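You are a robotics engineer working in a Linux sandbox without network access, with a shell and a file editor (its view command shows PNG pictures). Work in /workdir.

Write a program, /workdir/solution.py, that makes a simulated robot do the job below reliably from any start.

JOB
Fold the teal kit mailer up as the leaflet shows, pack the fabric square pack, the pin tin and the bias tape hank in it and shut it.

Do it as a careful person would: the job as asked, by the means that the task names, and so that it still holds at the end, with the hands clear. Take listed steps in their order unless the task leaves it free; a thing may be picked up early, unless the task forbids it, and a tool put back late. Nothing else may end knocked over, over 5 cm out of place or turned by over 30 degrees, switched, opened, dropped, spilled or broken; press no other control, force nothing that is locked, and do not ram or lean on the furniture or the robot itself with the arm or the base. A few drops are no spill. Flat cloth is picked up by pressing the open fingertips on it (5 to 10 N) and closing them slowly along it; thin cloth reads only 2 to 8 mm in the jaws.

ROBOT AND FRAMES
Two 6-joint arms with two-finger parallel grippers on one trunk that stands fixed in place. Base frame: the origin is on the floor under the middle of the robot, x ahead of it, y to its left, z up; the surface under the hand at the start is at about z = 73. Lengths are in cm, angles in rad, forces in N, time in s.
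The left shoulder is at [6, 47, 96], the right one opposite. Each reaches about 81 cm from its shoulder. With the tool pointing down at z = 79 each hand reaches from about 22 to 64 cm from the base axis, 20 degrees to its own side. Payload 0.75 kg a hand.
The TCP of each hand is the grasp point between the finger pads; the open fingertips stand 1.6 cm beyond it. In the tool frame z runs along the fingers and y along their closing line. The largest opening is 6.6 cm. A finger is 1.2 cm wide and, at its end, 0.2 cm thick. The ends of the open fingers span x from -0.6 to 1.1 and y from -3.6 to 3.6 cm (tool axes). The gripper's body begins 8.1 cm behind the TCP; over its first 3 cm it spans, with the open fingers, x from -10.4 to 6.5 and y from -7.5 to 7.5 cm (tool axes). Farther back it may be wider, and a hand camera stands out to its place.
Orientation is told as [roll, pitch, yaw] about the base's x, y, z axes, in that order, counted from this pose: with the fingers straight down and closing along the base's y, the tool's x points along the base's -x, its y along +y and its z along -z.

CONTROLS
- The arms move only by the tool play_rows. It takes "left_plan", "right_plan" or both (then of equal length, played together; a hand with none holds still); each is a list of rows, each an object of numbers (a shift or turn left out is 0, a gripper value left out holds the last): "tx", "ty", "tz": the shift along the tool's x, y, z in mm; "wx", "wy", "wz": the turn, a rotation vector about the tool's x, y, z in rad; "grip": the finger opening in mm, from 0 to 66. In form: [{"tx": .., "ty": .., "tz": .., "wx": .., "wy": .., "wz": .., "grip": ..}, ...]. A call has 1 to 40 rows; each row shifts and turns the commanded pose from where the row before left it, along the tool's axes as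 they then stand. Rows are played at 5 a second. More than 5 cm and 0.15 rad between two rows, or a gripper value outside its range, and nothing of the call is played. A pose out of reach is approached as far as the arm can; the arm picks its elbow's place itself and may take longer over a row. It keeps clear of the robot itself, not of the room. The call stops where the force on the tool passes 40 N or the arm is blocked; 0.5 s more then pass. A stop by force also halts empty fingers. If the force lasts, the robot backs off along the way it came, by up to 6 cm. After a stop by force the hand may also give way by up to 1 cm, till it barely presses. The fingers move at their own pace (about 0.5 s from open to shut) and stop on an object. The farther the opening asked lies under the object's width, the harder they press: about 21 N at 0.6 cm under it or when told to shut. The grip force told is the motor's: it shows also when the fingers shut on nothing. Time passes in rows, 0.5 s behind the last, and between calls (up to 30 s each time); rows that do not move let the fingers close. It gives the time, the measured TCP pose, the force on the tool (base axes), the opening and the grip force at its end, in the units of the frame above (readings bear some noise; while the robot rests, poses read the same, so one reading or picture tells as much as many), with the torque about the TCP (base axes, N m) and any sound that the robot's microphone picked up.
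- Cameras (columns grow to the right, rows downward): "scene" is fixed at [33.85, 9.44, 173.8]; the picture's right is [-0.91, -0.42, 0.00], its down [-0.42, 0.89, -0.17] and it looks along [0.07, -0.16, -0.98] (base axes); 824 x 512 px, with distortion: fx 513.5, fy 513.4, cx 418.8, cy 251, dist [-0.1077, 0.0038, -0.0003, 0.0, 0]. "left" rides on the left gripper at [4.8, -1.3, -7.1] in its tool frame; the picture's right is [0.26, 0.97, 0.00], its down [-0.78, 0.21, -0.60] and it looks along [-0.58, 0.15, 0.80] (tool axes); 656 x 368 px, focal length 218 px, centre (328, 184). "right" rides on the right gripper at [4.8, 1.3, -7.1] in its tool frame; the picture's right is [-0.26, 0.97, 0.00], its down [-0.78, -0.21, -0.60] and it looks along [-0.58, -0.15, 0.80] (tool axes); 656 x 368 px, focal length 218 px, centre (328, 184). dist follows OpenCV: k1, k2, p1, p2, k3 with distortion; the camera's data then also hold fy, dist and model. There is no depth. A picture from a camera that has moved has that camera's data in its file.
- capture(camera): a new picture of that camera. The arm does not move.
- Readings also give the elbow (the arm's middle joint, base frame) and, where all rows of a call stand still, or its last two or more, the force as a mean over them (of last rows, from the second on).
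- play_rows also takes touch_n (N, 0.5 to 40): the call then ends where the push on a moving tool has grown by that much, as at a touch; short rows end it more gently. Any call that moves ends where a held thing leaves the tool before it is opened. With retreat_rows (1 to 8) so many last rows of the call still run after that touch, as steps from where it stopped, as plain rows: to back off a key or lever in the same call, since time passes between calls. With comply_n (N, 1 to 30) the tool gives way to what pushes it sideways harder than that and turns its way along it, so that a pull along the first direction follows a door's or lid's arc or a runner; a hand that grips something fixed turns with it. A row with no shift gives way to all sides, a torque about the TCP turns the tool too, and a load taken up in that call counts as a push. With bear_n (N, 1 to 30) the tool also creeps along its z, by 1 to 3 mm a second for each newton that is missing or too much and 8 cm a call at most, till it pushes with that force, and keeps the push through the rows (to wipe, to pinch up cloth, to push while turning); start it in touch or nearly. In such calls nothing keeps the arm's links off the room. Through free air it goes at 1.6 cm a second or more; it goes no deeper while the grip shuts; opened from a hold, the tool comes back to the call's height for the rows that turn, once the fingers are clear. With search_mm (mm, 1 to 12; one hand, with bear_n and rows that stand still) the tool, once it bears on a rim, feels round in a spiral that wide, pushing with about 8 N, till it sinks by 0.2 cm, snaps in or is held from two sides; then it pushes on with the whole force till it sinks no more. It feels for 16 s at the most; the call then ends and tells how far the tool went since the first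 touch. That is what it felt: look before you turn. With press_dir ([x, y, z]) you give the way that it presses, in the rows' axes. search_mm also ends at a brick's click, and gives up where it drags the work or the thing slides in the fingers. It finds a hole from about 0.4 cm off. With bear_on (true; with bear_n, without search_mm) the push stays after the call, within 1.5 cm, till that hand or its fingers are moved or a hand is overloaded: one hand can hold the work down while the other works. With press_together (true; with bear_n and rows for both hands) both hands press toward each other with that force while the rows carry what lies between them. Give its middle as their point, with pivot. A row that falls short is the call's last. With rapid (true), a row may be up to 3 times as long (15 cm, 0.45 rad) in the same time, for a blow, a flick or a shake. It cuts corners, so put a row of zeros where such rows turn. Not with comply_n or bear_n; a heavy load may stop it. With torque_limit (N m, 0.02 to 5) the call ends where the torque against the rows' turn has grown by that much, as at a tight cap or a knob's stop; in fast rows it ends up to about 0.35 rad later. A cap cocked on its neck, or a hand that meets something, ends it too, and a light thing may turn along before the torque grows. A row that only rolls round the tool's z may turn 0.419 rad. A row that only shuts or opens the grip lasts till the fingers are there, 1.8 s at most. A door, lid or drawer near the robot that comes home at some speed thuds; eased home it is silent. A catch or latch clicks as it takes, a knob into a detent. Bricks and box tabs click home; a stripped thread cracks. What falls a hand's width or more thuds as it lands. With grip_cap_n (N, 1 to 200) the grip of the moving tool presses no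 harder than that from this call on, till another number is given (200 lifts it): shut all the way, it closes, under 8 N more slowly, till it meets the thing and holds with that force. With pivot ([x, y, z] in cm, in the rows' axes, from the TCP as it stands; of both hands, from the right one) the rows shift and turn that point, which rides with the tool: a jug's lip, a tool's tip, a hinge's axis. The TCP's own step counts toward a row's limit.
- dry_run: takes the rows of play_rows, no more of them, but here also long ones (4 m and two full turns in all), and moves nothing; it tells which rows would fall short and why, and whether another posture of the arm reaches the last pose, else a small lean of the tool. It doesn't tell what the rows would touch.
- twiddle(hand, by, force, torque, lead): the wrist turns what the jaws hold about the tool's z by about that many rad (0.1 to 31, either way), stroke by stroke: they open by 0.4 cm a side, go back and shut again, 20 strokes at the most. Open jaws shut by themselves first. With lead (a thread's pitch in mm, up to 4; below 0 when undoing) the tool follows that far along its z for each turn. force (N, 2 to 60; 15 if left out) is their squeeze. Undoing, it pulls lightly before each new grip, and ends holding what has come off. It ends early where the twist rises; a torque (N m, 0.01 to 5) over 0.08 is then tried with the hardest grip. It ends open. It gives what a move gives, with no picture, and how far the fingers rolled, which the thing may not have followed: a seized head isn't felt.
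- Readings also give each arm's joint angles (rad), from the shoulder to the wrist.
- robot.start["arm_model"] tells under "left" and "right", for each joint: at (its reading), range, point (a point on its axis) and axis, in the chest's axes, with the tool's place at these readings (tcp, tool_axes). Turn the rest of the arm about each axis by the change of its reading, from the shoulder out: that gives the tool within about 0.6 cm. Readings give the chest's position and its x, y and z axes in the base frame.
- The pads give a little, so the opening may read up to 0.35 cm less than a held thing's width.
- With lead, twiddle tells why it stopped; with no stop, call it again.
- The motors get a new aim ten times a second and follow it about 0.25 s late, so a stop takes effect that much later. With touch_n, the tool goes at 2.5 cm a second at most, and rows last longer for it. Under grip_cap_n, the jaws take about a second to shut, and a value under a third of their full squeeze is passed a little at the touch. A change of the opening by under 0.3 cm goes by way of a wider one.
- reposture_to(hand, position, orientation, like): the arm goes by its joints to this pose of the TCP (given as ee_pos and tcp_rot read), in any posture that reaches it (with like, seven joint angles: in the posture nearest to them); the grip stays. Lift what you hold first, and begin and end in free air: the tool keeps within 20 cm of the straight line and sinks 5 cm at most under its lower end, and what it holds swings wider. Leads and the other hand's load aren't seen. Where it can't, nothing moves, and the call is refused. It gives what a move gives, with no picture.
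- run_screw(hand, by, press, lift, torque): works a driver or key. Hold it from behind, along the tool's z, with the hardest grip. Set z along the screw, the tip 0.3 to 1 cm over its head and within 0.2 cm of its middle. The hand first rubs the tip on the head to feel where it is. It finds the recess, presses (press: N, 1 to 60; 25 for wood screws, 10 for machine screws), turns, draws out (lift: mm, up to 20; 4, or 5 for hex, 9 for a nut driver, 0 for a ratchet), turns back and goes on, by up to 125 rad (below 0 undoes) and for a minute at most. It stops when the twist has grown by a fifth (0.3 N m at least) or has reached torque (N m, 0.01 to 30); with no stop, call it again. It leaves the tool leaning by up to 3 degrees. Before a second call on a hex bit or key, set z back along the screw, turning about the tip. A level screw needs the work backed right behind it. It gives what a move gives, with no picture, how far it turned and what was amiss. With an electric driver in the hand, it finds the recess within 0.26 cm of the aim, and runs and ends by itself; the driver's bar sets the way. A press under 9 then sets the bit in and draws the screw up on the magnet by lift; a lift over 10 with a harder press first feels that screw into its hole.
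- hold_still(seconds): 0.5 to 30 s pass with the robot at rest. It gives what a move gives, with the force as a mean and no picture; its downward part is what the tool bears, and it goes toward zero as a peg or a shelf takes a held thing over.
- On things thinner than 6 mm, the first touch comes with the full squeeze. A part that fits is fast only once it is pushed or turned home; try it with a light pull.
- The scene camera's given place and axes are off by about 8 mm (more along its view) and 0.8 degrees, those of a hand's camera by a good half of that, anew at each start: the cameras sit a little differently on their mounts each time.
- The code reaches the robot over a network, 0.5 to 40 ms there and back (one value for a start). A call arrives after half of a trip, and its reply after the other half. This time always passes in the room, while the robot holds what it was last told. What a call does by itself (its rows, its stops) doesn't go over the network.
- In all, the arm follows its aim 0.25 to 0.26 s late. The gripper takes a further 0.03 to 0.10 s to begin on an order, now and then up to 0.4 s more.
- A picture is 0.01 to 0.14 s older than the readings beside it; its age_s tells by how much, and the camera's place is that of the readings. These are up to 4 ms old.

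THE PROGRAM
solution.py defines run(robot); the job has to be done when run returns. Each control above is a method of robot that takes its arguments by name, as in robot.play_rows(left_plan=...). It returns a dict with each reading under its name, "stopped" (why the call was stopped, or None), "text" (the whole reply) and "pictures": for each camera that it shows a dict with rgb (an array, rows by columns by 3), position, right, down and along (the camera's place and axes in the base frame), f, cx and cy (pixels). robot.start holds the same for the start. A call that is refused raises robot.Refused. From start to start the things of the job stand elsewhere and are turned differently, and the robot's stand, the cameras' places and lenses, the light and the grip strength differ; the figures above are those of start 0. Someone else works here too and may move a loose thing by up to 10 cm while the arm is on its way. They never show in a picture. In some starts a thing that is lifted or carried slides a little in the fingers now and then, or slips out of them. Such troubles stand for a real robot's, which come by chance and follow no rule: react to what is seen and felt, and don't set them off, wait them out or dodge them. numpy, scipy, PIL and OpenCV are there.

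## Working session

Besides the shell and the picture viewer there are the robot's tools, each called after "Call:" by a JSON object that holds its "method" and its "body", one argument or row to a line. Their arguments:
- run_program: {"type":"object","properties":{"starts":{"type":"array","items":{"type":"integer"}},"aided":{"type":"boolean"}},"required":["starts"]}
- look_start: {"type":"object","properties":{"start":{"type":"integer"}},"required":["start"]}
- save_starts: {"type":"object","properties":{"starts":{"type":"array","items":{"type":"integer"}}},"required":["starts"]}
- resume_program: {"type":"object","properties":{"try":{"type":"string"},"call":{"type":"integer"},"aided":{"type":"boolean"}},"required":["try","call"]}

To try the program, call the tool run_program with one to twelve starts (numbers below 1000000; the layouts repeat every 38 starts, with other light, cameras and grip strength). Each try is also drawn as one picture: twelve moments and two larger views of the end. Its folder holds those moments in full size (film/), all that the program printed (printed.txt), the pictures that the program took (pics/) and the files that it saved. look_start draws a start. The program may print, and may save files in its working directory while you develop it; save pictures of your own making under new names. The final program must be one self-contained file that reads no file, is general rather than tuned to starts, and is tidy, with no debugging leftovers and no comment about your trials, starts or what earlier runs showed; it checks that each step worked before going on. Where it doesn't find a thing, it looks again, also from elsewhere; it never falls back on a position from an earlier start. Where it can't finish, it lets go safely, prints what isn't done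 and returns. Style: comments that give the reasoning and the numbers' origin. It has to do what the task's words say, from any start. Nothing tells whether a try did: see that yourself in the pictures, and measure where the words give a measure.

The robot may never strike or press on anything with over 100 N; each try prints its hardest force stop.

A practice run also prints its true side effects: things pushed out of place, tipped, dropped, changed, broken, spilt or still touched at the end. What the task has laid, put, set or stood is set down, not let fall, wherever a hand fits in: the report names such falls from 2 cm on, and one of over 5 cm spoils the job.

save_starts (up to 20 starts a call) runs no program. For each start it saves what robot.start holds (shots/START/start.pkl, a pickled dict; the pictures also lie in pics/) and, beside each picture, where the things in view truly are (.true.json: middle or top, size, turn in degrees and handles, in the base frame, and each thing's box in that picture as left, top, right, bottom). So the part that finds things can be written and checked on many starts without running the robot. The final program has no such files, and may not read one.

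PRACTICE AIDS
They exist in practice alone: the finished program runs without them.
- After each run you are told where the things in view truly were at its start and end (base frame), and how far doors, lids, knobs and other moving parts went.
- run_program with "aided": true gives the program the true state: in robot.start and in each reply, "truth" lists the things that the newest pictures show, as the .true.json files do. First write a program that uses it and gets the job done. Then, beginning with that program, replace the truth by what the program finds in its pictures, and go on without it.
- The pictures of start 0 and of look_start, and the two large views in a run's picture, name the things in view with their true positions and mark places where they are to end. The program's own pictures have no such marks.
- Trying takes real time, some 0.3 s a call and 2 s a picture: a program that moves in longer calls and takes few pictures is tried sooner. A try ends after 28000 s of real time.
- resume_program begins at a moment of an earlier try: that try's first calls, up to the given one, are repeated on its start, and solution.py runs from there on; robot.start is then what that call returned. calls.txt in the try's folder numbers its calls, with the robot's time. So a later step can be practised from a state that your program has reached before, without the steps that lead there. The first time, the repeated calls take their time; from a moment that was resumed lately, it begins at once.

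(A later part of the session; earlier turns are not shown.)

Call:
{"method": "run_program", "body": {
  "starts": [153,154,161,163,173,180,182,189,152,165,172,185],
  "aided": true
}}

```text
start 153: the program ran to its end; ended at 1284 s after 515 calls; force stops 9, the hardest at 52 N; side effects: kit tray was pushed out of place; picture: runs/085_start153/film.png
truly, at the start (base frame, cm): teal kit mailer middle [29.2, -19.2, 73.1], turned -95.0 degrees; fabric square pack middle [42.5, 1.3, 74.2], turned 5.0 degrees; teal kit mailer inside top [29.6, -19.2, 73.3], turned -95.0 degrees; pin tin middle [42.8, 9.1, 74.2], turned -4.0 degrees; bias tape hank middle [41.9, 16.6, 74.2], turned 4.0 degrees; teal kit mailer back wall middle [38.0, -19.9, 73.1], turned to -0.0 degrees (shut 90.0, open 0.0); teal kit mailer lid middle [46.6, -20.6, 73.1], turned to -0.0 degrees (shut 90.0, open 0.0); teal kit mailer left back ear middle [38.8, -8.5, 73.1], turned to 0.0 degrees (shut 90.0, open 0.0); teal kit mailer right back ear middle [36.9, -31.4, 73.1], turned to 0.0 degrees (shut 90.0, open 0.0); teal kit mailer left lid wing middle [47.5, -10.1, 73.1], turned to 0.0 degrees (shut 90.0, open 0.0); teal kit mailer left outer wall middle [30.2, -6.8, 73.1], turned to -0.0 degrees (shut 90.0, open 0.0); teal kit mailer right lid wing middle [45.8, -31.1, 73.1], turned to 0.0 degrees (shut 90.0, open 0.0); teal kit mailer right outer wall middle [28.2, -31.7, 73.1], turned to -0.0 degrees (shut 90.0, open 0.0); notions tray middle [42.4, 8.8, 73.6], turned 1.0 degrees; teal kit mailer left wall top middle [30.5, -3.3, 73.1], turned to 0.0 degrees (shut 90.0, open 0.0); teal kit mailer front wall middle [20.5, -18.5, 73.1], turned to 0.0 degrees (shut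 90.0, open 0.0)
truly, at the end (base frame, cm): teal kit mailer middle [40.8, -10.1, 79.0], turned -78.0 degrees; fabric square pack middle [48.2, 9.8, 74.2], turned 12.0 degrees; teal kit mailer inside top [40.9, -10.1, 78.6], turned -78.0 degrees; pin tin middle [47.2, 15.5, 74.2], turned 10.0 degrees; bias tape hank middle [44.7, 22.6, 74.2], turned 19.0 degrees; mailer flap middle [33.5, -55.7, 75.5], turned to -0.0 degrees (shut 0.0, open 135.0); teal kit mailer right outer wall middle [45.9, -18.6, 78.8], turned to 89.6 degrees (shut 90.0, open 0.0); padded mailer middle [49.5, -59.2, 73.7], turned 78.0 degrees; teal kit mailer right inner wall middle [45.9, -17.9, 78.8], turned to 98.8 degrees (shut 90.0, open 0.0); teal kit mailer right back ear middle [45.6, -18.2, 75.7], turned to 89.5 degrees (shut 90.0, open 0.0); teal kit mailer front wall middle [43.9, -9.6, 84.6], turned to 91.2 degrees (shut 90.0, open 0.0); notions tray middle [47.1, 15.3, 73.6], turned 15.0 degrees; teal kit mailer right lid wing middle [54.5, -17.8, 74.0], turned to 3.6 degrees (shut 90.0, open 0.0); teal kit mailer back wall middle [43.9, -9.3, 73.4], turned to 91.2 degrees (shut 90.0, open 0.0)
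truly, parts that move: teal kit mailer back wall turns from 90 (shut) to 0 (open) degrees: -0 at the start, -0.1 to 91.2 on the way, 91.2 at the end; teal kit mailer lid turns from 90 (shut) to 0 (open) degrees: -0 at the start, -8.7 to 17.2 on the way, 4.9 at the end; teal kit mailer left back ear turns from 90 (shut) to 0 (open) degrees: 0 at the start, -7 to 133.6 on the way, 89.5 at the end; teal kit mailer right back ear turns from 90 (shut) to 0 (open) degrees: 0 at the start, -1.1 to 135.8 on the way, 89.5 at the end; teal kit mailer left lid wing turns from 90 (shut) to 0 (open) degrees: 0 at the start, -1.3 to 23.7 on the way, 10.9 at the end; teal kit mailer left outer wall turns from 90 (shut) to 0 (open) degrees: -0 at the start, -4.5 to 90.5 on the way, 89.7 at the end; teal kit mailer right lid wing turns from 90 (shut) to 0 (open) degrees: 0 at the start, -12.8 to 41.6 on the way, 3.6 at the end; teal kit mailer right outer wall turns from 90 (shut) to 0 (open) degrees: -0 at the start, -0.2 to 90.5 on the way, 89.6 at the end
Setback: the right hand has no hold of the fabric square pack
Setback: stopped in row 3 (right hand): the force on the tool passed its limit at 42 N (the readings are from after the stop); the commanded pose is now the measured one
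Setback: stopped in row 3 (right hand): the force on the tool passed its limit at 52 N (the readings are from after the stop); the commanded pose is now the measured one
Setback: stopped in row 3 (right hand): the force on the tool passed its limit at 44 N (the readings are from after the stop); the commanded pose is now the measured one
Setback: stopped in row 4 (right hand): the force on the tool passed its limit at 40 N (the readings are from after the stop); the commanded pose is now the measured one
Setback: stopped in row 4 (right hand): the force on the tool passed its limit at 40 N (the readings are from after the stop); the commanded pose is now the measured one
Setback: stopped in row 4 (right hand): the force on the tool passed its limit at 40 N (the readings are from after the stop); the commanded pose is now the measured one
Setback: stopped in row 4 (right hand): the force on the tool passed its limit at 40 N (the readings are from after the stop); the commanded pose is now the measured one
Setback: stopped in row 3 (right hand): the force on the tool passed its limit at 40 N (the readings are from after the stop); the commanded pose is now the measured one
Setback: stopped in row 3 (right hand): the force on the tool passed its limit at 43 N (the readings are from after the stop); the commanded pose is now the measured one
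 0 1x2 2x2 3x2 4 5x2 6 7 8 9 10 11 12 13 14 15 16 17 18x10(408pose4.2,8.6,-63.0 412pose1.0,7.5,-50.5 420pose3.2,8.9,-72.0 424pose2.8,8.6,-72.0) NOT DONE pack the fabric square pack

start 154: the program ran to its end; ended at 1641 s after 628 calls; force stops 1, the hardest at 47 N; side effects: none; picture: runs/085_start154/film.png
truly, at the start (base frame, cm): teal kit mailer middle [31.8, -23.8, 73.1], turned -106.0 degrees; fabric square pack middle [40.5, 5.2, 74.2], turned 0.0 degrees; teal kit mailer inside top [32.2, -23.9, 73.3], turned -106.0 degrees; pin tin middle [41.4, 13.0, 74.2], turned -9.0 degrees; bias tape hank middle [41.2, 20.5, 74.2], turned -1.0 degrees; teal kit mailer back wall middle [40.3, -26.2, 73.1], turned to -0.0 degrees (shut 90.0, open 0.0); teal kit mailer left back ear middle [43.3, -15.0, 73.1], turned to 0.0 degrees (shut 90.0, open 0.0); teal kit mailer left outer wall middle [35.2, -11.8, 73.1], turned to -0.0 degrees (shut 90.0, open 0.0); notions tray middle [41.0, 12.7, 73.6], turned -4.0 degrees; teal kit mailer left wall top middle [36.1, -8.4, 73.1], turned to 0.0 degrees (shut 90.0, open 0.0); teal kit mailer front wall middle [23.4, -21.4, 73.1], turned to 0.0 degrees (shut 90.0, open 0.0); teal kit mailer left inner wall middle [37.0, -5.1, 73.1], turned to 0.0 degrees (shut 90.0, open 0.0); teal kit mailer lid middle [48.6, -28.5, 73.1], turned to -0.0 degrees (shut 90.0, open 0.0); teal kit mailer left front ear middle [26.6, -10.4, 73.1], turned to -0.0 degrees (shut 90.0, open 0.0); teal kit mailer left lid wing middle [51.5, -18.4, 73.1], turned to 0.0 degrees (shut 90.0, open 0.0); teal kit mailer right back ear middle [37.1, -37.2, 73.1], turned to 0.0 degrees (shut 90.0, open 0.0)
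truly, at the end (base frame, cm): teal kit mailer middle [35.2, -10.4, 73.2], turned -105.0 degrees; bias tape hank middle [35.2, -11.5, 74.1], turned -17.0 degrees; mailer flap middle [29.9, -63.1, 75.5], turned to -0.0 degrees (shut 0.0, open 135.0); teal kit mailer right wall top middle [32.9, -19.1, 79.5], turned to 80.7 degrees (shut 90.0, open 0.0); teal kit mailer right lid wing middle [32.9, -18.4, 78.0], turned to 88.8 degrees (shut 90.0, open 0.0); teal kit mailer right outer wall middle [32.8, -19.5, 76.3], turned to 89.6 degrees (shut 90.0, open 0.0); teal kit mailer right inner wall middle [33.0, -18.8, 76.5], turned to 98.6 degrees (shut 90.0, open 0.0); teal kit mailer right front ear middle [29.8, -18.3, 76.2], turned to 89.5 degrees (shut 90.0, open 0.0); padded mailer middle [46.2, -63.8, 73.7], turned 88.0 degrees; teal kit mailer lid middle [35.4, -10.5, 80.3], turned to 80.7 degrees (shut 90.0, open 0.0); teal kit mailer tuck flap middle [30.1, -9.1, 78.4], turned to 97.2 degrees (shut 90.0, open 0.0); teal kit mailer back wall middle [40.7, -11.9, 76.3], turned to 90.2 degrees (shut 90.0, open 0.0); teal kit mailer front wall middle [29.7, -9.0, 76.3], turned to 89.2 degrees (shut 90.0, open 0.0); notions tray middle [41.3, 13.2, 73.6], turned -5.0 degrees
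truly, parts that move: teal kit mailer back wall turns from 90 (shut) to 0 (open) degrees: -0 at the start, -0.1 to 91.2 on the way, 90.2 at the end; teal kit mailer left back ear turns from 90 (shut) to 0 (open) degrees: 0 at the start, -8.9 to 137.2 on the way, 89.5 at the end; teal kit mailer left outer wall turns from 90 (shut) to 0 (open) degrees: -0 at the start, -0.8 to 90.5 on the way, 89.6 at the end; teal kit mailer left wall top turns from 90 (shut) to 0 (open) degrees: 0 at the start, -3.7 to 99.1 on the way, 95 at the end; teal kit mailer front wall turns from 90 (shut) to 0 (open) degrees: 0 at the start, 0 to 147.5 on the way, 89.2 at the end; teal kit mailer left inner wall turns from 90 (shut) to 0 (open) degrees: 0 at the start, -5.9 to 111.2 on the way, 84.3 at the end; teal kit mailer lid turns from 90 (shut) to 0 (open) degrees: -0 at the start, -9.3 to 81.4 on the way, 80.7 at the end; teal kit mailer left front ear turns from 90 (shut) to 0 (open) degrees: -0 at the start, -26.5 to 140.7 on the way, 89.5 at the end
Setback: stopped in row 3 (right hand): the force on the tool passed its limit at 47 N (the readings are from after the stop); the commanded pose is now the measured one
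 0 1x2 2x2 3x2 4 5x2 6 7 8 9 10 11 12 13 14 15 16 17 18 19 20 21x10 NOT DONE shut the lid

start 161: the program ran to its end; ended at 1361 s after 530 calls; force stops 0; side effects: none; picture: runs/085_start161/film.png
truly, at the start (base frame, cm): teal kit mailer middle [26.6, -24.0, 73.1], turned -73.0 degrees; fabric square pack middle [41.9, 13.4, 74.2], turned -139.0 degrees; teal kit mailer inside top [27.0, -23.8, 73.3], turned -73.0 degrees; pin tin middle [46.3, 7.0, 74.2], turned -148.0 degrees; bias tape hank middle [51.4, 1.4, 74.2], turned -140.0 degrees; teal kit mailer right back ear middle [38.2, -32.4, 73.1], turned to 0.0 degrees (shut 90.0, open 0.0); teal kit mailer right lid wing middle [46.4, -28.9, 73.1], turned to 0.0 degrees (shut 90.0, open 0.0); teal kit mailer back wall middle [35.0, -21.4, 73.1], turned to -0.0 degrees (shut 90.0, open 0.0); teal kit mailer right outer wall middle [30.2, -35.9, 73.1], turned to -0.0 degrees (shut 90.0, open 0.0); notions tray middle [46.4, 7.4, 73.6], turned -143.0 degrees; teal kit mailer lid middle [43.3, -18.9, 73.1], turned to -0.0 degrees (shut 90.0, open 0.0); teal kit mailer right wall top middle [31.2, -39.3, 73.1], turned to 0.0 degrees (shut 90.0, open 0.0); teal kit mailer right inner wall middle [32.2, -42.5, 73.1], turned to 0.0 degrees (shut 90.0, open 0.0); teal kit mailer left lid wing middle [40.3, -8.8, 73.1], turned to 0.0 degrees (shut 90.0, open 0.0); teal kit mailer left back ear middle [31.5, -10.4, 73.1], turned to 0.0 degrees (shut 90.0, open 0.0); teal kit mailer left inner wall middle [20.9, -5.4, 73.1], turned to 0.0 degrees (shut 90.0, open 0.0)
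truly, at the end (base frame, cm): teal kit mailer middle [36.5, -9.8, 73.2], turned -92.0 degrees; teal kit mailer right wall top middle [36.3, -18.8, 79.5], turned to 80.8 degrees (shut 90.0, open 0.0); teal kit mailer right outer wall middle [36.3, -19.1, 76.3], turned to 89.6 degrees (shut 90.0, open 0.0); teal kit mailer right inner wall middle [36.3, -18.4, 76.5], turned to 98.4 degrees (shut 90.0, open 0.0); teal kit mailer right lid wing middle [36.4, -18.0, 76.9], turned to 89.0 degrees (shut 90.0, open 0.0); padded mailer middle [50.0, -58.8, 73.7], turned -92.0 degrees; teal kit mailer lid middle [36.6, -9.8, 79.2], turned to 91.2 degrees (shut 90.0, open 0.0); teal kit mailer front wall middle [30.8, -9.6, 76.3], turned to 89.1 degrees (shut 90.0, open 0.0); teal kit mailer tuck flap middle [31.2, -9.6, 76.2], turned to 88.4 degrees (shut 90.0, open 0.0); teal kit mailer back wall middle [42.1, -9.9, 76.3], turned to 91.2 degrees (shut 90.0, open 0.0)
truly, parts that move: teal kit mailer right back ear turns from 90 (shut) to 0 (open) degrees: 0 at the start, -1.1 to 138.8 on the way, 89.5 at the end; teal kit mailer right lid wing turns from 90 (shut) to 0 (open) degrees: 0 at the start, -10.6 to 96.2 on the way, 89 at the end; teal kit mailer back wall turns from 90 (shut) to 0 (open) degrees: -0 at the start, -0.1 to 91.2 on the way, 91.2 at the end; teal kit mailer right outer wall turns from 90 (shut) to 0 (open) degrees: -0 at the start, -0.1 to 90.5 on the way, 89.6 at the end; teal kit mailer lid turns from 90 (shut) to 0 (open) degrees: -0 at the start, -9.1 to 91.2 on the way, 91.2 at the end; teal kit mailer right wall top turns from 90 (shut) to 0 (open) degrees: 0 at the start, -3.2 to 98 on the way, 80.8 at the end; teal kit mailer right inner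 wall turns from 90 (shut) to 0 (open) degrees: 0 at the start, -3.5 to 110.4 on the way, 98.4 at the end; teal kit mailer left lid wing turns from 90 (shut) to 0 (open) degrees: 0 at the start, -0.5 to 95.4 on the way, 88.2 at the end
 0(3pose1.2,-2.4,-0.2) 1x2 2x2 3x2 4 5x2 6 7 8 9 10 11 12 13 14 15 16 17 18 19 20 21x3 DONE

start 163: the program ran to its end; ended at 1819 s after 659 calls; force stops 0; side effects: none; picture: runs/085_start163/film.png
truly, at the start (base frame, cm): teal kit mailer middle [28.8, -15.6, 73.1], turned -77.0 degrees; fabric square pack middle [41.0, 11.6, 74.2], turned -82.0 degrees; teal kit mailer inside top [29.2, -15.5, 73.3], turned -77.0 degrees; pin tin middle [48.8, 11.7, 74.2], turned -91.0 degrees; bias tape hank middle [56.3, 12.9, 74.2], turned -83.0 degrees; teal kit mailer back wall middle [37.4, -13.5, 73.1], turned to -0.0 degrees (shut 90.0, open 0.0); teal kit mailer lid middle [45.8, -11.6, 73.1], turned to -0.0 degrees (shut 90.0, open 0.0); teal kit mailer right back ear middle [39.9, -24.8, 73.1], turned to 0.0 degrees (shut 90.0, open 0.0); teal kit mailer right lid wing middle [48.2, -21.8, 73.1], turned to 0.0 degrees (shut 90.0, open 0.0); teal kit mailer left back ear middle [34.6, -2.4, 73.1], turned to 0.0 degrees (shut 90.0, open 0.0); teal kit mailer right outer wall middle [31.7, -27.7, 73.1], turned to -0.0 degrees (shut 90.0, open 0.0); teal kit mailer left lid wing middle [43.4, -1.3, 73.1], turned to 0.0 degrees (shut 90.0, open 0.0); teal kit mailer tuck flap middle [53.8, -9.7, 73.1], turned to -0.0 degrees (shut 90.0, open 0.0); teal kit mailer right wall top middle [32.5, -31.1, 73.1], turned to 0.0 degrees (shut 90.0, open 0.0); teal kit mailer left outer wall middle [25.9, -3.4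, 73.1], turned to -0.0 degrees (shut 90.0, open 0.0); teal kit mailer front wall middle [20.3, -17.6, 73.1], turned to 0.0 degrees (shut 90.0, open 0.0)
truly, at the end (base frame, cm): teal kit mailer middle [31.2, -11.0, 73.1], turned -128.0 degrees; fabric square pack middle [34.8, -6.4, 74.1], turned -129.0 degrees; teal kit mailer inside top [31.5, -11.2, 73.3], turned -128.0 degrees; pin tin middle [28.4, -14.9, 74.1], turned -50.0 degrees; bias tape hank middle [30.6, -11.1, 74.1], turned -43.0 degrees; teal kit mailer right lid wing middle [26.7, -18.2, 83.4], turned to 83.7 degrees (shut 90.0, open 0.0); mailer flap middle [40.0, -56.5, 75.5], turned to -0.0 degrees (shut 0.0, open 135.0); teal kit mailer right wall top middle [25.5, -18.0, 79.5], turned to 80.3 degrees (shut 90.0, open 0.0); teal kit mailer right outer wall middle [25.3, -18.3, 76.3], turned to 89.6 degrees (shut 90.0, open 0.0); teal kit mailer tuck flap middle [30.7, -10.6, 91.8], turned to -1.4 degrees (shut 90.0, open 0.0); teal kit mailer right inner wall middle [25.8, -17.7, 76.5], turned to 99.0 degrees (shut 90.0, open 0.0); teal kit mailer lid middle [33.6, -12.9, 84.4], turned to 25.1 degrees (shut 90.0, open 0.0); teal kit mailer back wall middle [35.5, -14.4, 76.3], turned to 91.2 degrees (shut 90.0, open 0.0); padded mailer middle [55.4, -51.2, 73.7], turned 109.0 degrees; teal kit mailer front wall middle [26.7, -7.5, 76.3], turned to 89.8 degrees (shut 90.0, open 0.0); teal kit mailer left lid wing middle [37.2, -4.9, 83.4], turned to 81.9 degrees (shut 90.0, open 0.0)
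truly, parts that move: teal kit mailer back wall turns from 90 (shut) to 0 (open) degrees: -0 at the start, -0.1 to 91.2 on the way, 91.2 at the end; teal kit mailer lid turns from 90 (shut) to 0 (open) degrees: -0 at the start, -9 to 52.5 on the way, 25.1 at the end; teal kit mailer right back ear turns from 90 (shut) to 0 (open) degrees: 0 at the start, -1.1 to 134.7 on the way, 89.5 at the end; teal kit mailer right lid wing turns from 90 (shut) to 0 (open) degrees: 0 at the start, -11.1 to 102.5 on the way, 83.7 at the end; teal kit mailer left back ear turns from 90 (shut) to 0 (open) degrees: 0 at the start, -6.7 to 133.5 on the way, 89.5 at the end; teal kit mailer right outer wall turns from 90 (shut) to 0 (open) degrees: -0 at the start, -0.2 to 91.1 on the way, 89.6 at the end; teal kit mailer left lid wing turns from 90 (shut) to 0 (open) degrees: 0 at the start, -1.1 to 97.7 on the way, 81.9 at the end; teal kit mailer tuck flap turns from 90 (shut) to 0 (open) degrees: -0 at the start, -2.2 to 0.4 on the way, -1.4 at the end
Setback: a pose is out of reach
Setback: a pose is out of reach
Setback: a pose is out of reach
Setback: a pose is out of reach
 0(3pose1.9,1.1,0.5 7pose1.4,0.5,0.7 9pose1.5,0.3,0.8 11pose1.5,0.4,0.7) 1x2 2x2 3x2 4 5x2 6 7 8 9 10 11 12 13 14 15 16 17 18 19 20 21x10(499reach 502reach 524reach 526reach) NOT DONE shut the lid

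start 173: the program ran to its end; ended at 1378 s after 518 calls; force stops 0; side effects: none; picture: runs/085_start173/film.png
truly, at the start (base frame, cm): teal kit mailer middle [26.5, -5.3, 73.1], turned -78.0 degrees; fabric square pack middle [52.1, 17.3, 74.2], turned 47.0 degrees; teal kit mailer inside top [26.9, -5.3, 73.3], turned -78.0 degrees; pin tin middle [47.1, 23.2, 74.2], turned 38.0 degrees; bias tape hank middle [41.4, 28.2, 74.2], turned 46.0 degrees; teal kit mailer back wall middle [35.2, -3.6, 73.1], turned to -0.0 degrees (shut 90.0, open 0.0); teal kit mailer lid middle [43.6, -1.9, 73.1], turned to -0.0 degrees (shut 90.0, open 0.0); teal kit mailer left back ear middle [32.7, 7.7, 73.1], turned to 0.0 degrees (shut 90.0, open 0.0); teal kit mailer right back ear middle [37.3, -14.9, 73.1], turned to 0.0 degrees (shut 90.0, open 0.0); teal kit mailer left lid wing middle [41.6, 8.5, 73.1], turned to 0.0 degrees (shut 90.0, open 0.0); teal kit mailer right lid wing middle [45.8, -12.2, 73.1], turned to 0.0 degrees (shut 90.0, open 0.0); teal kit mailer left outer wall middle [24.0, 6.9, 73.1], turned to -0.0 degrees (shut 90.0, open 0.0); teal kit mailer right outer wall middle [29.0, -17.6, 73.1], turned to -0.0 degrees (shut 90.0, open 0.0); teal kit mailer tuck flap middle [51.7, -0.2, 73.1], turned to -0.0 degrees (shut 90.0, open 0.0); teal kit mailer front wall middle [17.9, -7.1, 73.1], turned to 0.0 degrees (shut 90.0, open 0.0); teal kit mailer left wall top middle [23.3, 10.3, 73.1], turned to 0.0 degrees (shut 90.0, open 0.0)
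truly, at the end (base frame, cm): padded mailer middle [45.2, -46.2, 73.7], turned -106.0 degrees; notions tray middle [47.0, 23.3, 73.6], turned 45.0 degrees; teal kit mailer left wall top middle [41.0, 11.0, 79.4], turned to 95.0 degrees (shut 90.0, open 0.0); mailer flap middle [60.9, -50.6, 75.5], turned to -0.0 degrees (shut 0.0, open 135.0); teal kit mailer left outer wall middle [41.0, 11.4, 76.3], turned to 89.6 degrees (shut 90.0, open 0.0); teal kit mailer left inner wall middle [41.1, 10.7, 76.3], turned to 85.0 degrees (shut 90.0, open 0.0); teal kit mailer left lid wing middle [41.2, 10.3, 76.9], turned to 88.3 degrees (shut 90.0, open 0.0); teal kit mailer right wall top middle [43.1, -6.9, 79.5], turned to 80.4 degrees (shut 90.0, open 0.0); teal kit mailer right outer wall middle [43.1, -7.2, 76.3], turned to 89.6 degrees (shut 90.0, open 0.0); teal kit mailer right inner wall middle [43.1, -6.5, 76.5], turned to 98.9 degrees (shut 90.0, open 0.0)
truly, parts that move: teal kit mailer back wall turns from 90 (shut) to 0 (open) degrees: -0 at the start, -0.1 to 91.2 on the way, 91.2 at the end; teal kit mailer lid turns from 90 (shut) to 0 (open) degrees: -0 at the start, -10.4 to 91.2 on the way, 91.2 at the end; teal kit mailer left back ear turns from 90 (shut) to 0 (open) degrees: 0 at the start, -6.8 to 134 on the way, 89.5 at the end; teal kit mailer right back ear turns from 90 (shut) to 0 (open) degrees: 0 at the start, -1.1 to 135.2 on the way, 89.5 at the end; teal kit mailer left lid wing turns from 90 (shut) to 0 (open) degrees: 0 at the start, 0 to 96.6 on the way, 88.3 at the end; teal kit mailer right lid wing turns from 90 (shut) to 0 (open) degrees: 0 at the start, -12.2 to 94.5 on the way, 89 at the end; teal kit mailer left outer wall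 turns from 90 (shut) to 0 (open) degrees: -0 at the start, -3.7 to 90.5 on the way, 89.6 at the end; teal kit mailer right outer wall turns from 90 (shut) to 0 (open) degrees: -0 at the start, -0.2 to 90.6 on the way, 89.6 at the end
 0(7pose1.5,0.4,-0.2 9pose1.4,0.3,-0.1) 1x2 2x2 3x3 4 5x2 6 7x2 8 9 10 11 12 13 14 15 16 17 18 19 20 21x3 DONE

start 180: the program ran to its end; ended at 1507 s after 611 calls; force stops 0; side effects: none; picture: runs/085_start180/film.png
truly, at the start (base frame, cm): teal kit mailer middle [29.2, -15.3, 73.1], turned -62.0 degrees; fabric square pack middle [40.9, 26.9, 74.2], turned -126.0 degrees; teal kit mailer inside top [29.5, -15.1, 73.3], turned -62.0 degrees; pin tin middle [46.6, 21.6, 74.2], turned -135.0 degrees; bias tape hank middle [52.8, 17.3, 74.2], turned -127.0 degrees; teal kit mailer left lid wing middle [39.7, 2.2, 73.1], turned to 0.0 degrees (shut 90.0, open 0.0); teal kit mailer left back ear middle [31.4, -1.1, 73.1], turned to 0.0 degrees (shut 90.0, open 0.0); notions tray middle [46.6, 22.1, 73.6], turned -130.0 degrees; teal kit mailer left inner wall middle [20.1, 1.8, 73.1], turned to 0.0 degrees (shut 90.0, open 0.0); teal kit mailer left wall top middle [21.7, -1.2, 73.1], turned to 0.0 degrees (shut 90.0, open 0.0); teal kit mailer left outer wall middle [23.3, -4.3, 73.1], turned to -0.0 degrees (shut 90.0, open 0.0); teal kit mailer back wall middle [37.0, -11.2, 73.1], turned to -0.0 degrees (shut 90.0, open 0.0); teal kit mailer left front ear middle [16.1, -9.2, 73.1], turned to -0.0 degrees (shut 90.0, open 0.0); teal kit mailer front wall middle [21.4, -19.4, 73.1], turned to 0.0 degrees (shut 90.0, open 0.0); teal kit mailer lid middle [44.6, -7.1, 73.1], turned to -0.0 degrees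 (shut 90.0, open 0.0); teal kit mailer tuck flap middle [51.9, -3.2, 73.1], turned to -0.0 degrees (shut 90.0, open 0.0)
truly, at the end (base frame, cm): teal kit mailer middle [37.8, -2.8, 73.2], turned -90.0 degrees; bias tape hank middle [38.4, -3.7, 74.1], turned 1.0 degrees; padded mailer middle [47.5, -49.7, 73.7], turned -70.0 degrees; teal kit mailer right wall top middle [37.8, -11.8, 79.5], turned to 80.3 degrees (shut 90.0, open 0.0); teal kit mailer right front ear middle [34.6, -11.8, 76.2], turned to 89.5 degrees (shut 90.0, open 0.0); notions tray middle [48.1, 20.7, 73.6], turned -130.0 degrees; teal kit mailer right lid wing middle [37.7, -11.1, 78.0], turned to 88.8 degrees (shut 90.0, open 0.0); teal kit mailer right outer wall middle [37.8, -12.2, 76.3], turned to 89.6 degrees (shut 90.0, open 0.0); teal kit mailer right inner wall middle [37.8, -11.5, 76.5], turned to 99.0 degrees (shut 90.0, open 0.0); mailer flap middle [62.8, -44.1, 75.5], turned to -0.0 degrees (shut 0.0, open 135.0); teal kit mailer left wall top middle [37.7, 6.2, 79.4], turned to 94.9 degrees (shut 90.0, open 0.0); teal kit mailer left outer wall middle [37.7, 6.5, 76.3], turned to 89.6 degrees (shut 90.0, open 0.0); teal kit mailer left lid wing middle [37.6, 5.4, 78.0], turned to 88.8 degrees (shut 90.0, open 0.0); teal kit mailer tuck flap middle [32.5, -2.8, 78.4], turned to 96.4 degrees (shut 90.0, open 0.0); teal kit mailer lid middle [38.0, -2.8, 80.3], turned to 81.5 degrees (shut 90.0, open 0.0)
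truly, parts that move: teal kit mailer left lid wing turns from 90 (shut) to 0 (open) degrees: 0 at the start, -0.1 to 95.4 on the way, 88.8 at the end; teal kit mailer left back ear turns from 90 (shut) to 0 (open) degrees: 0 at the start, -6.7 to 137.3 on the way, 89.5 at the end; teal kit mailer left inner wall turns from 90 (shut) to 0 (open) degrees: 0 at the start, -5.6 to 111.3 on the way, 85.3 at the end; teal kit mailer left wall top turns from 90 (shut) to 0 (open) degrees: 0 at the start, -3.5 to 98.2 on the way, 94.9 at the end; teal kit mailer left outer wall turns from 90 (shut) to 0 (open) degrees: -0 at the start, -0.7 to 90.5 on the way, 89.6 at the end; teal kit mailer back wall turns from 90 (shut) to 0 (open) degrees: -0 at the start, -0.1 to 91.3 on the way, 89.4 at the end; teal kit mailer left front ear turns from 90 (shut) to 0 (open) degrees: -0 at the start, -19.3 to 145.6 on the way, 89.5 at the end; teal kit mailer front wall turns from 90 (shut) to 0 (open) degrees: 0 at the start, 0 to 144.9 on the way, 89.5 at the end
 0(3pose0.4,2.0,-0.2) 1x2 2x2 3x2 4(147reach) 5x2 6 7 8 9 10 11 12 13 14 15 16 17 18 19 20 21x10 NOT DONE shut the lid

start 182: the program ran to its end; ended at 1514 s after 628 calls; force stops 0; side effects: none; picture: runs/085_start182/film.png
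truly, at the start (base frame, cm): teal kit mailer middle [32.0, -27.4, 73.1], turned -112.0 degrees; fabric square pack middle [37.6, 3.1, 74.2], turned -91.0 degrees; teal kit mailer inside top [32.4, -27.6, 73.3], turned -112.0 degrees; pin tin middle [45.4, 2.0, 74.2], turned -100.0 degrees; bias tape hank middle [52.9, 2.1, 74.2], turned -92.0 degrees; notions tray middle [45.1, 2.4, 73.6], turned -95.0 degrees; teal kit mailer left inner wall middle [39.3, -9.5, 73.1], turned to 0.0 degrees (shut 90.0, open 0.0); teal kit mailer left wall top middle [38.0, -12.6, 73.1], turned to 0.0 degrees (shut 90.0, open 0.0); teal kit mailer left front ear middle [28.3, -13.5, 73.1], turned to -0.0 degrees (shut 90.0, open 0.0); teal kit mailer left outer wall middle [36.7, -15.9, 73.1], turned to -0.0 degrees (shut 90.0, open 0.0); teal kit mailer back wall middle [40.2, -30.8, 73.1], turned to -0.0 degrees (shut 90.0, open 0.0); teal kit mailer front wall middle [23.9, -24.1, 73.1], turned to 0.0 degrees (shut 90.0, open 0.0); teal kit mailer left back ear middle [44.4, -20.1, 73.1], turned to 0.0 degrees (shut 90.0, open 0.0); teal kit mailer right outer wall middle [27.3, -39.0, 73.1], turned to -0.0 degrees (shut 90.0, open 0.0); teal kit mailer right back ear middle [35.7, -41.4, 73.1], turned to 0.0 degrees (shut 90.0, open 0.0); teal kit mailer lid middle [48.2, -34.0, 73.1], turned to -0.0 degrees (shut 90.0, open 0.0)
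truly, at the end (base frame, cm): teal kit mailer middle [35.6, -12.3, 73.1], turned -95.0 degrees; bias tape hank middle [36.0, -13.3, 74.1], turned 176.0 degrees; teal kit mailer right wall top middle [34.8, -21.3, 79.5], turned to 80.9 degrees (shut 90.0, open 0.0); teal kit mailer right lid wing middle [35.1, -20.6, 78.0], turned to 88.8 degrees (shut 90.0, open 0.0); teal kit mailer right outer wall middle [34.8, -21.6, 76.3], turned to 89.6 degrees (shut 90.0, open 0.0); mailer flap middle [40.1, -61.6, 75.5], turned to -0.0 degrees (shut 0.0, open 135.0); teal kit mailer right inner wall middle [34.8, -20.9, 76.5], turned to 98.4 degrees (shut 90.0, open 0.0); teal kit mailer lid middle [36.2, -12.4, 80.3], turned to 84.4 degrees (shut 90.0, open 0.0); teal kit mailer tuck flap middle [30.5, -11.9, 78.4], turned to 93.3 degrees (shut 90.0, open 0.0); teal kit mailer front wall middle [29.9, -11.8, 76.3], turned to 89.9 degrees (shut 90.0, open 0.0); teal kit mailer back wall middle [41.4, -12.8, 76.3], turned to 86.4 degrees (shut 90.0, open 0.0); padded mailer middle [56.3, -63.6, 73.7], turned 83.0 degrees; teal kit mailer left lid wing middle [36.5, -4.1, 78.0], turned to 88.8 degrees (shut 90.0, open 0.0); teal kit mailer left wall top middle [36.3, -3.3, 79.5], turned to 83.0 degrees (shut 90.0, open 0.0)
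truly, parts that move: teal kit mailer left inner wall turns from 90 (shut) to 0 (open) degrees: 0 at the start, -5.3 to 111 on the way, 96.3 at the end; teal kit mailer left wall top turns from 90 (shut) to 0 (open) degrees: 0 at the start, -3.7 to 98.4 on the way, 83 at the end; teal kit mailer left front ear turns from 90 (shut) to 0 (open) degrees: -0 at the start, -27.8 to 138.1 on the way, 89.5 at the end; teal kit mailer left outer wall turns from 90 (shut) to 0 (open) degrees: -0 at the start, -0.8 to 90.4 on the way, 89.6 at the end; teal kit mailer back wall turns from 90 (shut) to 0 (open) degrees: -0 at the start, -0.1 to 91.3 on the way, 86.4 at the end; teal kit mailer front wall turns from 90 (shut) to 0 (open) degrees: 0 at the start, 0 to 148.4 on the way, 89.9 at the end; teal kit mailer left back ear turns from 90 (shut) to 0 (open) degrees: 0 at the start, -6.7 to 138.5 on the way, 89.5 at the end; teal kit mailer right outer wall turns from 90 (shut) to 0 (open) degrees: -0 at the start, -0.1 to 90.4 on the way, 89.6 at the end
 0 1x2 2x2 3x2 4 5x2 6 7 8 9 10 11 12 13 14 15 16 17 18 19 20 21x10 NOT DONE shut the lid

start 189: the program ran to its end; ended at 1461 s after 559 calls; force stops 1, the hardest at 40 N; side effects: none; picture: runs/085_start189/film.png
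truly, at the start (base frame, cm): teal kit mailer middle [27.7, -20.2, 73.1], turned -77.0 degrees; fabric square pack middle [31.6, 7.6, 74.2], turned -31.0 degrees; teal kit mailer inside top [28.1, -20.1, 73.3], turned -77.0 degrees; pin tin middle [36.4, 13.7, 74.2], turned -40.0 degrees; bias tape hank middle [40.1, 20.2, 74.2], turned -32.0 degrees; teal kit mailer back wall middle [36.3, -18.1, 73.1], turned to -0.0 degrees (shut 90.0, open 0.0); teal kit mailer right back ear middle [38.8, -29.4, 73.1], turned to 0.0 degrees (shut 90.0, open 0.0); notions tray middle [35.9, 13.7, 73.6], turned -35.0 degrees; teal kit mailer right lid wing middle [47.2, -26.4, 73.1], turned to 0.0 degrees (shut 90.0, open 0.0); teal kit mailer lid middle [44.7, -16.2, 73.1], turned to -0.0 degrees (shut 90.0, open 0.0); teal kit mailer right outer wall middle [30.6, -32.3, 73.1], turned to -0.0 degrees (shut 90.0, open 0.0); teal kit mailer left inner wall middle [23.3, -1.3, 73.1], turned to 0.0 degrees (shut 90.0, open 0.0); teal kit mailer right wall top middle [31.4, -35.7, 73.1], turned to 0.0 degrees (shut 90.0, open 0.0); teal kit mailer left back ear middle [33.5, -7.0, 73.1], turned to 0.0 degrees (shut 90.0, open 0.0); teal kit mailer left lid wing middle [42.3, -5.9, 73.1], turned to 0.0 degrees (shut 90.0, open 0.0); teal kit mailer left wall top middle [24.1, -4.6, 73.1], turned to 0.0 degrees (shut 90.0, open 0.0)
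truly, at the end (base frame, cm): teal kit mailer right wall top middle [39.6, -16.1, 79.5], turned to 80.4 degrees (shut 90.0, open 0.0); teal kit mailer right outer wall middle [39.5, -16.4, 76.3], turned to 89.6 degrees (shut 90.0, open 0.0); teal kit mailer right inner wall middle [39.6, -15.7, 76.5], turned to 98.8 degrees (shut 90.0, open 0.0); notions tray middle [35.4, 13.2, 73.6], turned -36.0 degrees; padded mailer middle [56.8, -57.8, 73.7], turned -85.0 degrees; teal kit mailer lid middle [40.8, -7.2, 79.2], turned to 91.2 degrees (shut 90.0, open 0.0); teal kit mailer front wall middle [35.1, -6.4, 76.3], turned to 89.1 degrees (shut 90.0, open 0.0); teal kit mailer tuck flap middle [35.4, -6.5, 76.2], turned to 88.4 degrees (shut 90.0, open 0.0); teal kit mailer back wall middle [46.3, -7.9, 76.3], turned to 91.2 degrees (shut 90.0, open 0.0)
truly, parts that move: teal kit mailer back wall turns from 90 (shut) to 0 (open) degrees: -0 at the start, -0.1 to 91.2 on the way, 91.2 at the end; teal kit mailer right back ear turns from 90 (shut) to 0 (open) degrees: 0 at the start, -1.1 to 131.9 on the way, 89.5 at the end; teal kit mailer right lid wing turns from 90 (shut) to 0 (open) degrees: 0 at the start, -10.3 to 95.8 on the way, 89 at the end; teal kit mailer lid turns from 90 (shut) to 0 (open) degrees: -0 at the start, -9.5 to 91.2 on the way, 91.2 at the end; teal kit mailer right outer wall turns from 90 (shut) to 0 (open) degrees: -0 at the start, -0.1 to 90.5 on the way, 89.6 at the end; teal kit mailer left inner wall turns from 90 (shut) to 0 (open) degrees: 0 at the start, -2.8 to 100.9 on the way, 84.9 at the end; teal kit mailer right wall top turns from 90 (shut) to 0 (open) degrees: 0 at the start, -3.4 to 97.5 on the way, 80.4 at the end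; teal kit mailer left back ear turns from 90 (shut) to 0 (open) degrees: 0 at the start, -6.7 to 138.5 on the way, 89.5 at the end
Setback: stopped in row 2 (right hand): the force on the tool passed its limit at 40 N (the readings are from after the stop); the commanded pose is now the measured one
Setback: a wing is caught on the rim
 0 1x2(41reach) 2x2 3x2 4 5x2 6 7 8 9 10 11 12 13 14 15 16 17 18 19 20 21x5 DONE

start 152: the program ran to its end; ended at 1732 s after 641 calls; force stops 0; side effects: none; picture: runs/085_start152/film.png
truly, at the start (base frame, cm): teal kit mailer middle [37.0, -14.0, 73.1], turned -105.0 degrees; fabric square pack middle [41.3, 18.1, 74.2], turned -85.0 degrees; teal kit mailer inside top [37.4, -14.1, 73.3], turned -105.0 degrees; pin tin middle [49.1, 17.9, 74.2], turned -94.0 degrees; bias tape hank middle [56.6, 18.7, 74.2], turned -86.0 degrees; teal kit mailer back wall middle [45.5, -16.3, 73.1], turned to -0.0 degrees (shut 90.0, open 0.0); teal kit mailer right outer wall middle [33.7, -26.0, 73.1], turned to -0.0 degrees (shut 90.0, open 0.0); teal kit mailer front wall middle [28.5, -11.7, 73.1], turned to 0.0 degrees (shut 90.0, open 0.0); teal kit mailer right back ear middle [42.3, -27.3, 73.1], turned to 0.0 degrees (shut 90.0, open 0.0); teal kit mailer right wall top middle [32.8, -29.4, 73.1], turned to 0.0 degrees (shut 90.0, open 0.0); teal kit mailer left outer wall middle [40.3, -1.9, 73.1], turned to -0.0 degrees (shut 90.0, open 0.0); teal kit mailer right front ear middle [25.6, -22.8, 73.1], turned to -0.0 degrees (shut 90.0, open 0.0); teal kit mailer left back ear middle [48.4, -5.1, 73.1], turned to 0.0 degrees (shut 90.0, open 0.0); teal kit mailer lid middle [53.8, -18.6, 73.1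], turned to -0.0 degrees (shut 90.0, open 0.0); teal kit mailer left front ear middle [31.6, -0.6, 73.1], turned to -0.0 degrees (shut 90.0, open 0.0); teal kit mailer right lid wing middle [51.1, -28.7, 73.1], turned to 0.0 degrees (shut 90.0, open 0.0)
truly, at the end (base frame, cm): teal kit mailer middle [31.3, -6.4, 73.1], turned -118.0 degrees; fabric square pack middle [32.9, -1.0, 74.1], turned -24.0 degrees; pin tin middle [29.3, -9.8, 74.1], turned -39.0 degrees; bias tape hank middle [31.5, -5.8, 74.1], turned -28.0 degrees; teal kit mailer right lid wing middle [28.5, -14.6, 83.7], turned to 79.6 degrees (shut 90.0, open 0.0); teal kit mailer right wall top middle [27.1, -14.4, 79.5], turned to 80.9 degrees (shut 90.0, open 0.0); teal kit mailer right outer wall middle [27.0, -14.7, 76.3], turned to 89.6 degrees (shut 90.0, open 0.0); teal kit mailer right inner wall middle [27.3, -14.1, 76.5], turned to 98.4 degrees (shut 90.0, open 0.0); mailer flap middle [57.0, -34.3, 75.5], turned to -0.0 degrees (shut 0.0, open 135.0); teal kit mailer tuck flap middle [31.6, -6.5, 92.2], turned to -0.7 degrees (shut 90.0, open 0.0); teal kit mailer lid middle [34.4, -8.0, 84.5], turned to 21.2 degrees (shut 90.0, open 0.0); teal kit mailer back wall middle [36.3, -9.0, 76.3], turned to 91.2 degrees (shut 90.0, open 0.0); padded mailer middle [61.0, -50.1, 73.7], turned 14.0 degrees; notions tray middle [52.0, 17.3, 73.6], turned -89.0 degrees; teal kit mailer left lid wing middle [37.2, 1.3, 83.8], turned to 55.9 degrees (shut 90.0, open 0.0); teal kit mailer front wall middle [26.2, -3.8, 76.3], turned to 88.4 degrees (shut 90.0, open 0.0)
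truly, parts that move: teal kit mailer back wall turns from 90 (shut) to 0 (open) degrees: -0 at the start, -0.1 to 91.2 on the way, 91.2 at the end; teal kit mailer right outer wall turns from 90 (shut) to 0 (open) degrees: -0 at the start, -0.1 to 90.5 on the way, 89.6 at the end; teal kit mailer front wall turns from 90 (shut) to 0 (open) degrees: 0 at the start, 0 to 144.7 on the way, 88.4 at the end; teal kit mailer right back ear turns from 90 (shut) to 0 (open) degrees: 0 at the start, -1 to 133.5 on the way, 89.5 at the end; teal kit mailer right wall top turns from 90 (shut) to 0 (open) degrees: 0 at the start, -3.2 to 98.1 on the way, 80.9 at the end; teal kit mailer left outer wall turns from 90 (shut) to 0 (open) degrees: -0 at the start, -2.2 to 90.5 on the way, 89.6 at the end; teal kit mailer right front ear turns from 90 (shut) to 0 (open) degrees: -0 at the start, -18.6 to 148.9 on the way, 89.5 at the end; teal kit mailer left back ear turns from 90 (shut) to 0 (open) degrees: 0 at the start, -6.9 to 139.1 on the way, 89.5 at the end
Setback: the left hand has no hold of the bias tape hank
Setback: a wing is caught on the rim
Setback: a wing is caught on the rim
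Setback: a pose is out of reach
Setback: a pose is out of reach
 0(5pose0.5,1.6,-1.3) 1x2 2x2 3x2 4 5x2 6 7 8 9 10 11 12 13 14 15 16 17 18 19 20x2 21x10(531reach 543reach 546reach 568reach) NOT DONE shut the lid

start 165: the program ran to its end; ended at 1336 s after 499 calls; force stops 0; side effects: none; picture: runs/085_start165/film.png
truly, at the start (base frame, cm): teal kit mailer middle [31.9, -18.2, 73.1], turned -96.0 degrees; fabric square pack middle [44.3, 22.0, 74.2], turned -148.0 degrees; teal kit mailer inside top [32.3, -18.3, 73.3], turned -96.0 degrees; pin tin middle [47.7, 14.9, 74.2], turned -157.0 degrees; bias tape hank middle [51.8, 8.7, 74.2], turned -149.0 degrees; teal kit mailer left inner wall middle [33.9, 1.1, 73.1], turned to 0.0 degrees (shut 90.0, open 0.0); teal kit mailer left outer wall middle [33.2, -5.8, 73.1], turned to -0.0 degrees (shut 90.0, open 0.0); teal kit mailer front wall middle [23.2, -17.3, 73.1], turned to 0.0 degrees (shut 90.0, open 0.0); teal kit mailer back wall middle [40.7, -19.1, 73.1], turned to -0.0 degrees (shut 90.0, open 0.0); teal kit mailer left wall top middle [33.6, -2.3, 73.1], turned to 0.0 degrees (shut 90.0, open 0.0); teal kit mailer left front ear middle [24.5, -5.9, 73.1], turned to -0.0 degrees (shut 90.0, open 0.0); teal kit mailer left back ear middle [41.7, -7.7, 73.1], turned to 0.0 degrees (shut 90.0, open 0.0); notions tray middle [47.9, 15.4, 73.6], turned -152.0 degrees; teal kit mailer right outer wall middle [30.7, -30.7, 73.1], turned to -0.0 degrees (shut 90.0, open 0.0); teal kit mailer lid middle [49.3, -20.0, 73.1], turned to -0.0 degrees (shut 90.0, open 0.0); teal kit mailer right front ear middle [22.1, -28.8, 73.1], turned to -0.0 degrees (shut 90.0, open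 0.0)
truly, at the end (base frame, cm): teal kit mailer right wall top middle [30.9, -12.5, 79.5], turned to 80.8 degrees (shut 90.0, open 0.0); teal kit mailer right outer wall middle [30.9, -12.9, 76.3], turned to 89.6 degrees (shut 90.0, open 0.0); teal kit mailer right inner wall middle [31.1, -12.2, 76.5], turned to 98.5 degrees (shut 90.0, open 0.0); notions tray middle [47.6, 15.6, 73.6], turned -152.0 degrees; teal kit mailer left wall top middle [36.0, 4.8, 79.4], turned to 94.9 degrees (shut 90.0, open 0.0); teal kit mailer lid middle [33.5, -3.9, 79.2], turned to 91.2 degrees (shut 90.0, open 0.0); teal kit mailer left outer wall middle [36.1, 5.1, 76.3], turned to 89.6 degrees (shut 90.0, open 0.0); teal kit mailer back wall middle [38.8, -5.5, 76.3], turned to 91.2 degrees (shut 90.0, open 0.0); teal kit mailer left lid wing middle [35.9, 4.0, 76.9], turned to 88.6 degrees (shut 90.0, open 0.0)
truly, parts that move: teal kit mailer left inner wall turns from 90 (shut) to 0 (open) degrees: 0 at the start, -5 to 111.5 on the way, 84.8 at the end; teal kit mailer left outer wall turns from 90 (shut) to 0 (open) degrees: -0 at the start, -1.9 to 90.5 on the way, 89.6 at the end; teal kit mailer front wall turns from 90 (shut) to 0 (open) degrees: 0 at the start, 0 to 147.4 on the way, 89 at the end; teal kit mailer back wall turns from 90 (shut) to 0 (open) degrees: -0 at the start, -0.1 to 91.2 on the way, 91.2 at the end; teal kit mailer left wall top turns from 90 (shut) to 0 (open) degrees: 0 at the start, -3.5 to 98.2 on the way, 94.9 at the end; teal kit mailer left front ear turns from 90 (shut) to 0 (open) degrees: -0 at the start, -26.2 to 143.6 on the way, 89.5 at the end; teal kit mailer left back ear turns from 90 (shut) to 0 (open) degrees: 0 at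 the start, -6.8 to 138.5 on the way, 89.5 at the end; teal kit mailer right outer wall turns from 90 (shut) to 0 (open) degrees: -0 at the start, -0.1 to 90.5 on the way, 89.6 at the end
Setback: a wing is caught on the rim
 0(3pose0.0,1.6,0.0) 1x2 2x2 3x2 4 5x2 6 7 8 9 10 11 12 13 14 15 16 17 18 19 20 21x5 DONE

start 172: the program ran to its end; ended at 1219 s after 458 calls; force stops 0; side effects: none; picture: runs/085_start172/film.png
truly, at the start (base frame, cm): teal kit mailer middle [27.7, -15.2, 73.1], turned -100.0 degrees; fabric square pack middle [33.8, 21.1, 74.2], turned -92.0 degrees; teal kit mailer inside top [28.1, -15.3, 73.3], turned -100.0 degrees; pin tin middle [41.6, 20.0, 74.2], turned -101.0 degrees; bias tape hank middle [49.1, 19.9, 74.2], turned -93.0 degrees; notions tray middle [41.3, 20.4, 73.6], turned -96.0 degrees; teal kit mailer back wall middle [36.4, -16.7, 73.1], turned to -0.0 degrees (shut 90.0, open 0.0); teal kit mailer left back ear middle [38.2, -5.4, 73.1], turned to 0.0 degrees (shut 90.0, open 0.0); teal kit mailer left outer wall middle [29.9, -2.9, 73.1], turned to -0.0 degrees (shut 90.0, open 0.0); teal kit mailer left wall top middle [30.5, 0.6, 73.1], turned to 0.0 degrees (shut 90.0, open 0.0); teal kit mailer lid middle [44.9, -18.2, 73.1], turned to -0.0 degrees (shut 90.0, open 0.0); teal kit mailer left lid wing middle [46.8, -7.9, 73.1], turned to 0.0 degrees (shut 90.0, open 0.0); teal kit mailer front wall middle [19.1, -13.6, 73.1], turned to 0.0 degrees (shut 90.0, open 0.0); teal kit mailer left inner wall middle [31.1, 3.9, 73.1], turned to 0.0 degrees (shut 90.0, open 0.0); teal kit mailer left front ear middle [21.2, -2.3, 73.1], turned to -0.0 degrees (shut 90.0, open 0.0); teal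 kit mailer right back ear middle [34.2, -28.0, 73.1], turned to 0.0 degrees (shut 90.0, open 0.0)
truly, at the end (base frame, cm): teal kit mailer middle [35.2, -4.6, 73.2], turned -93.0 degrees; teal kit mailer right wall top middle [34.6, -13.6, 79.5], turned to 80.2 degrees (shut 90.0, open 0.0); notions tray middle [42.3, 20.1, 73.6], turned -96.0 degrees; teal kit mailer right outer wall middle [34.6, -13.9, 76.3], turned to 89.6 degrees (shut 90.0, open 0.0); teal kit mailer right inner wall middle [34.7, -13.2, 76.5], turned to 99.1 degrees (shut 90.0, open 0.0); padded mailer middle [61.4, -50.8, 73.7], turned -92.0 degrees; teal kit mailer left wall top middle [35.7, 4.4, 79.4], turned to 95.0 degrees (shut 90.0, open 0.0); teal kit mailer lid middle [35.2, -4.6, 79.2], turned to 91.2 degrees (shut 90.0, open 0.0); teal kit mailer left outer wall middle [35.7, 4.8, 76.3], turned to 89.6 degrees (shut 90.0, open 0.0); teal kit mailer front wall middle [29.5, -4.2, 76.3], turned to 89.1 degrees (shut 90.0, open 0.0); teal kit mailer tuck flap middle [29.8, -4.2, 76.2], turned to 88.4 degrees (shut 90.0, open 0.0); teal kit mailer left inner wall middle [35.7, 4.1, 76.3], turned to 85.3 degrees (shut 90.0, open 0.0)
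truly, parts that move: teal kit mailer back wall turns from 90 (shut) to 0 (open) degrees: -0 at the start, -0.1 to 91.2 on the way, 91.2 at the end; teal kit mailer left back ear turns from 90 (shut) to 0 (open) degrees: 0 at the start, -6.5 to 136.2 on the way, 89.5 at the end; teal kit mailer left outer wall turns from 90 (shut) to 0 (open) degrees: -0 at the start, -1.4 to 90.5 on the way, 89.6 at the end; teal kit mailer left wall top turns from 90 (shut) to 0 (open) degrees: 0 at the start, -3.6 to 99.2 on the way, 95 at the end; teal kit mailer lid turns from 90 (shut) to 0 (open) degrees: -0 at the start, -9.7 to 91.2 on the way, 91.2 at the end; teal kit mailer left lid wing turns from 90 (shut) to 0 (open) degrees: 0 at the start, -0.4 to 95.3 on the way, 88.1 at the end; teal kit mailer front wall turns from 90 (shut) to 0 (open) degrees: 0 at the start, 0 to 145.8 on the way, 89.1 at the end; teal kit mailer left inner wall turns from 90 (shut) to 0 (open) degrees: 0 at the start, -3.8 to 111 on the way, 85.3 at the end
 0 1x2 2x2 3x2 4 5x2 6 7 8 9 10 11 12 13 14 15 16 17 18 19 20 21x3 DONE

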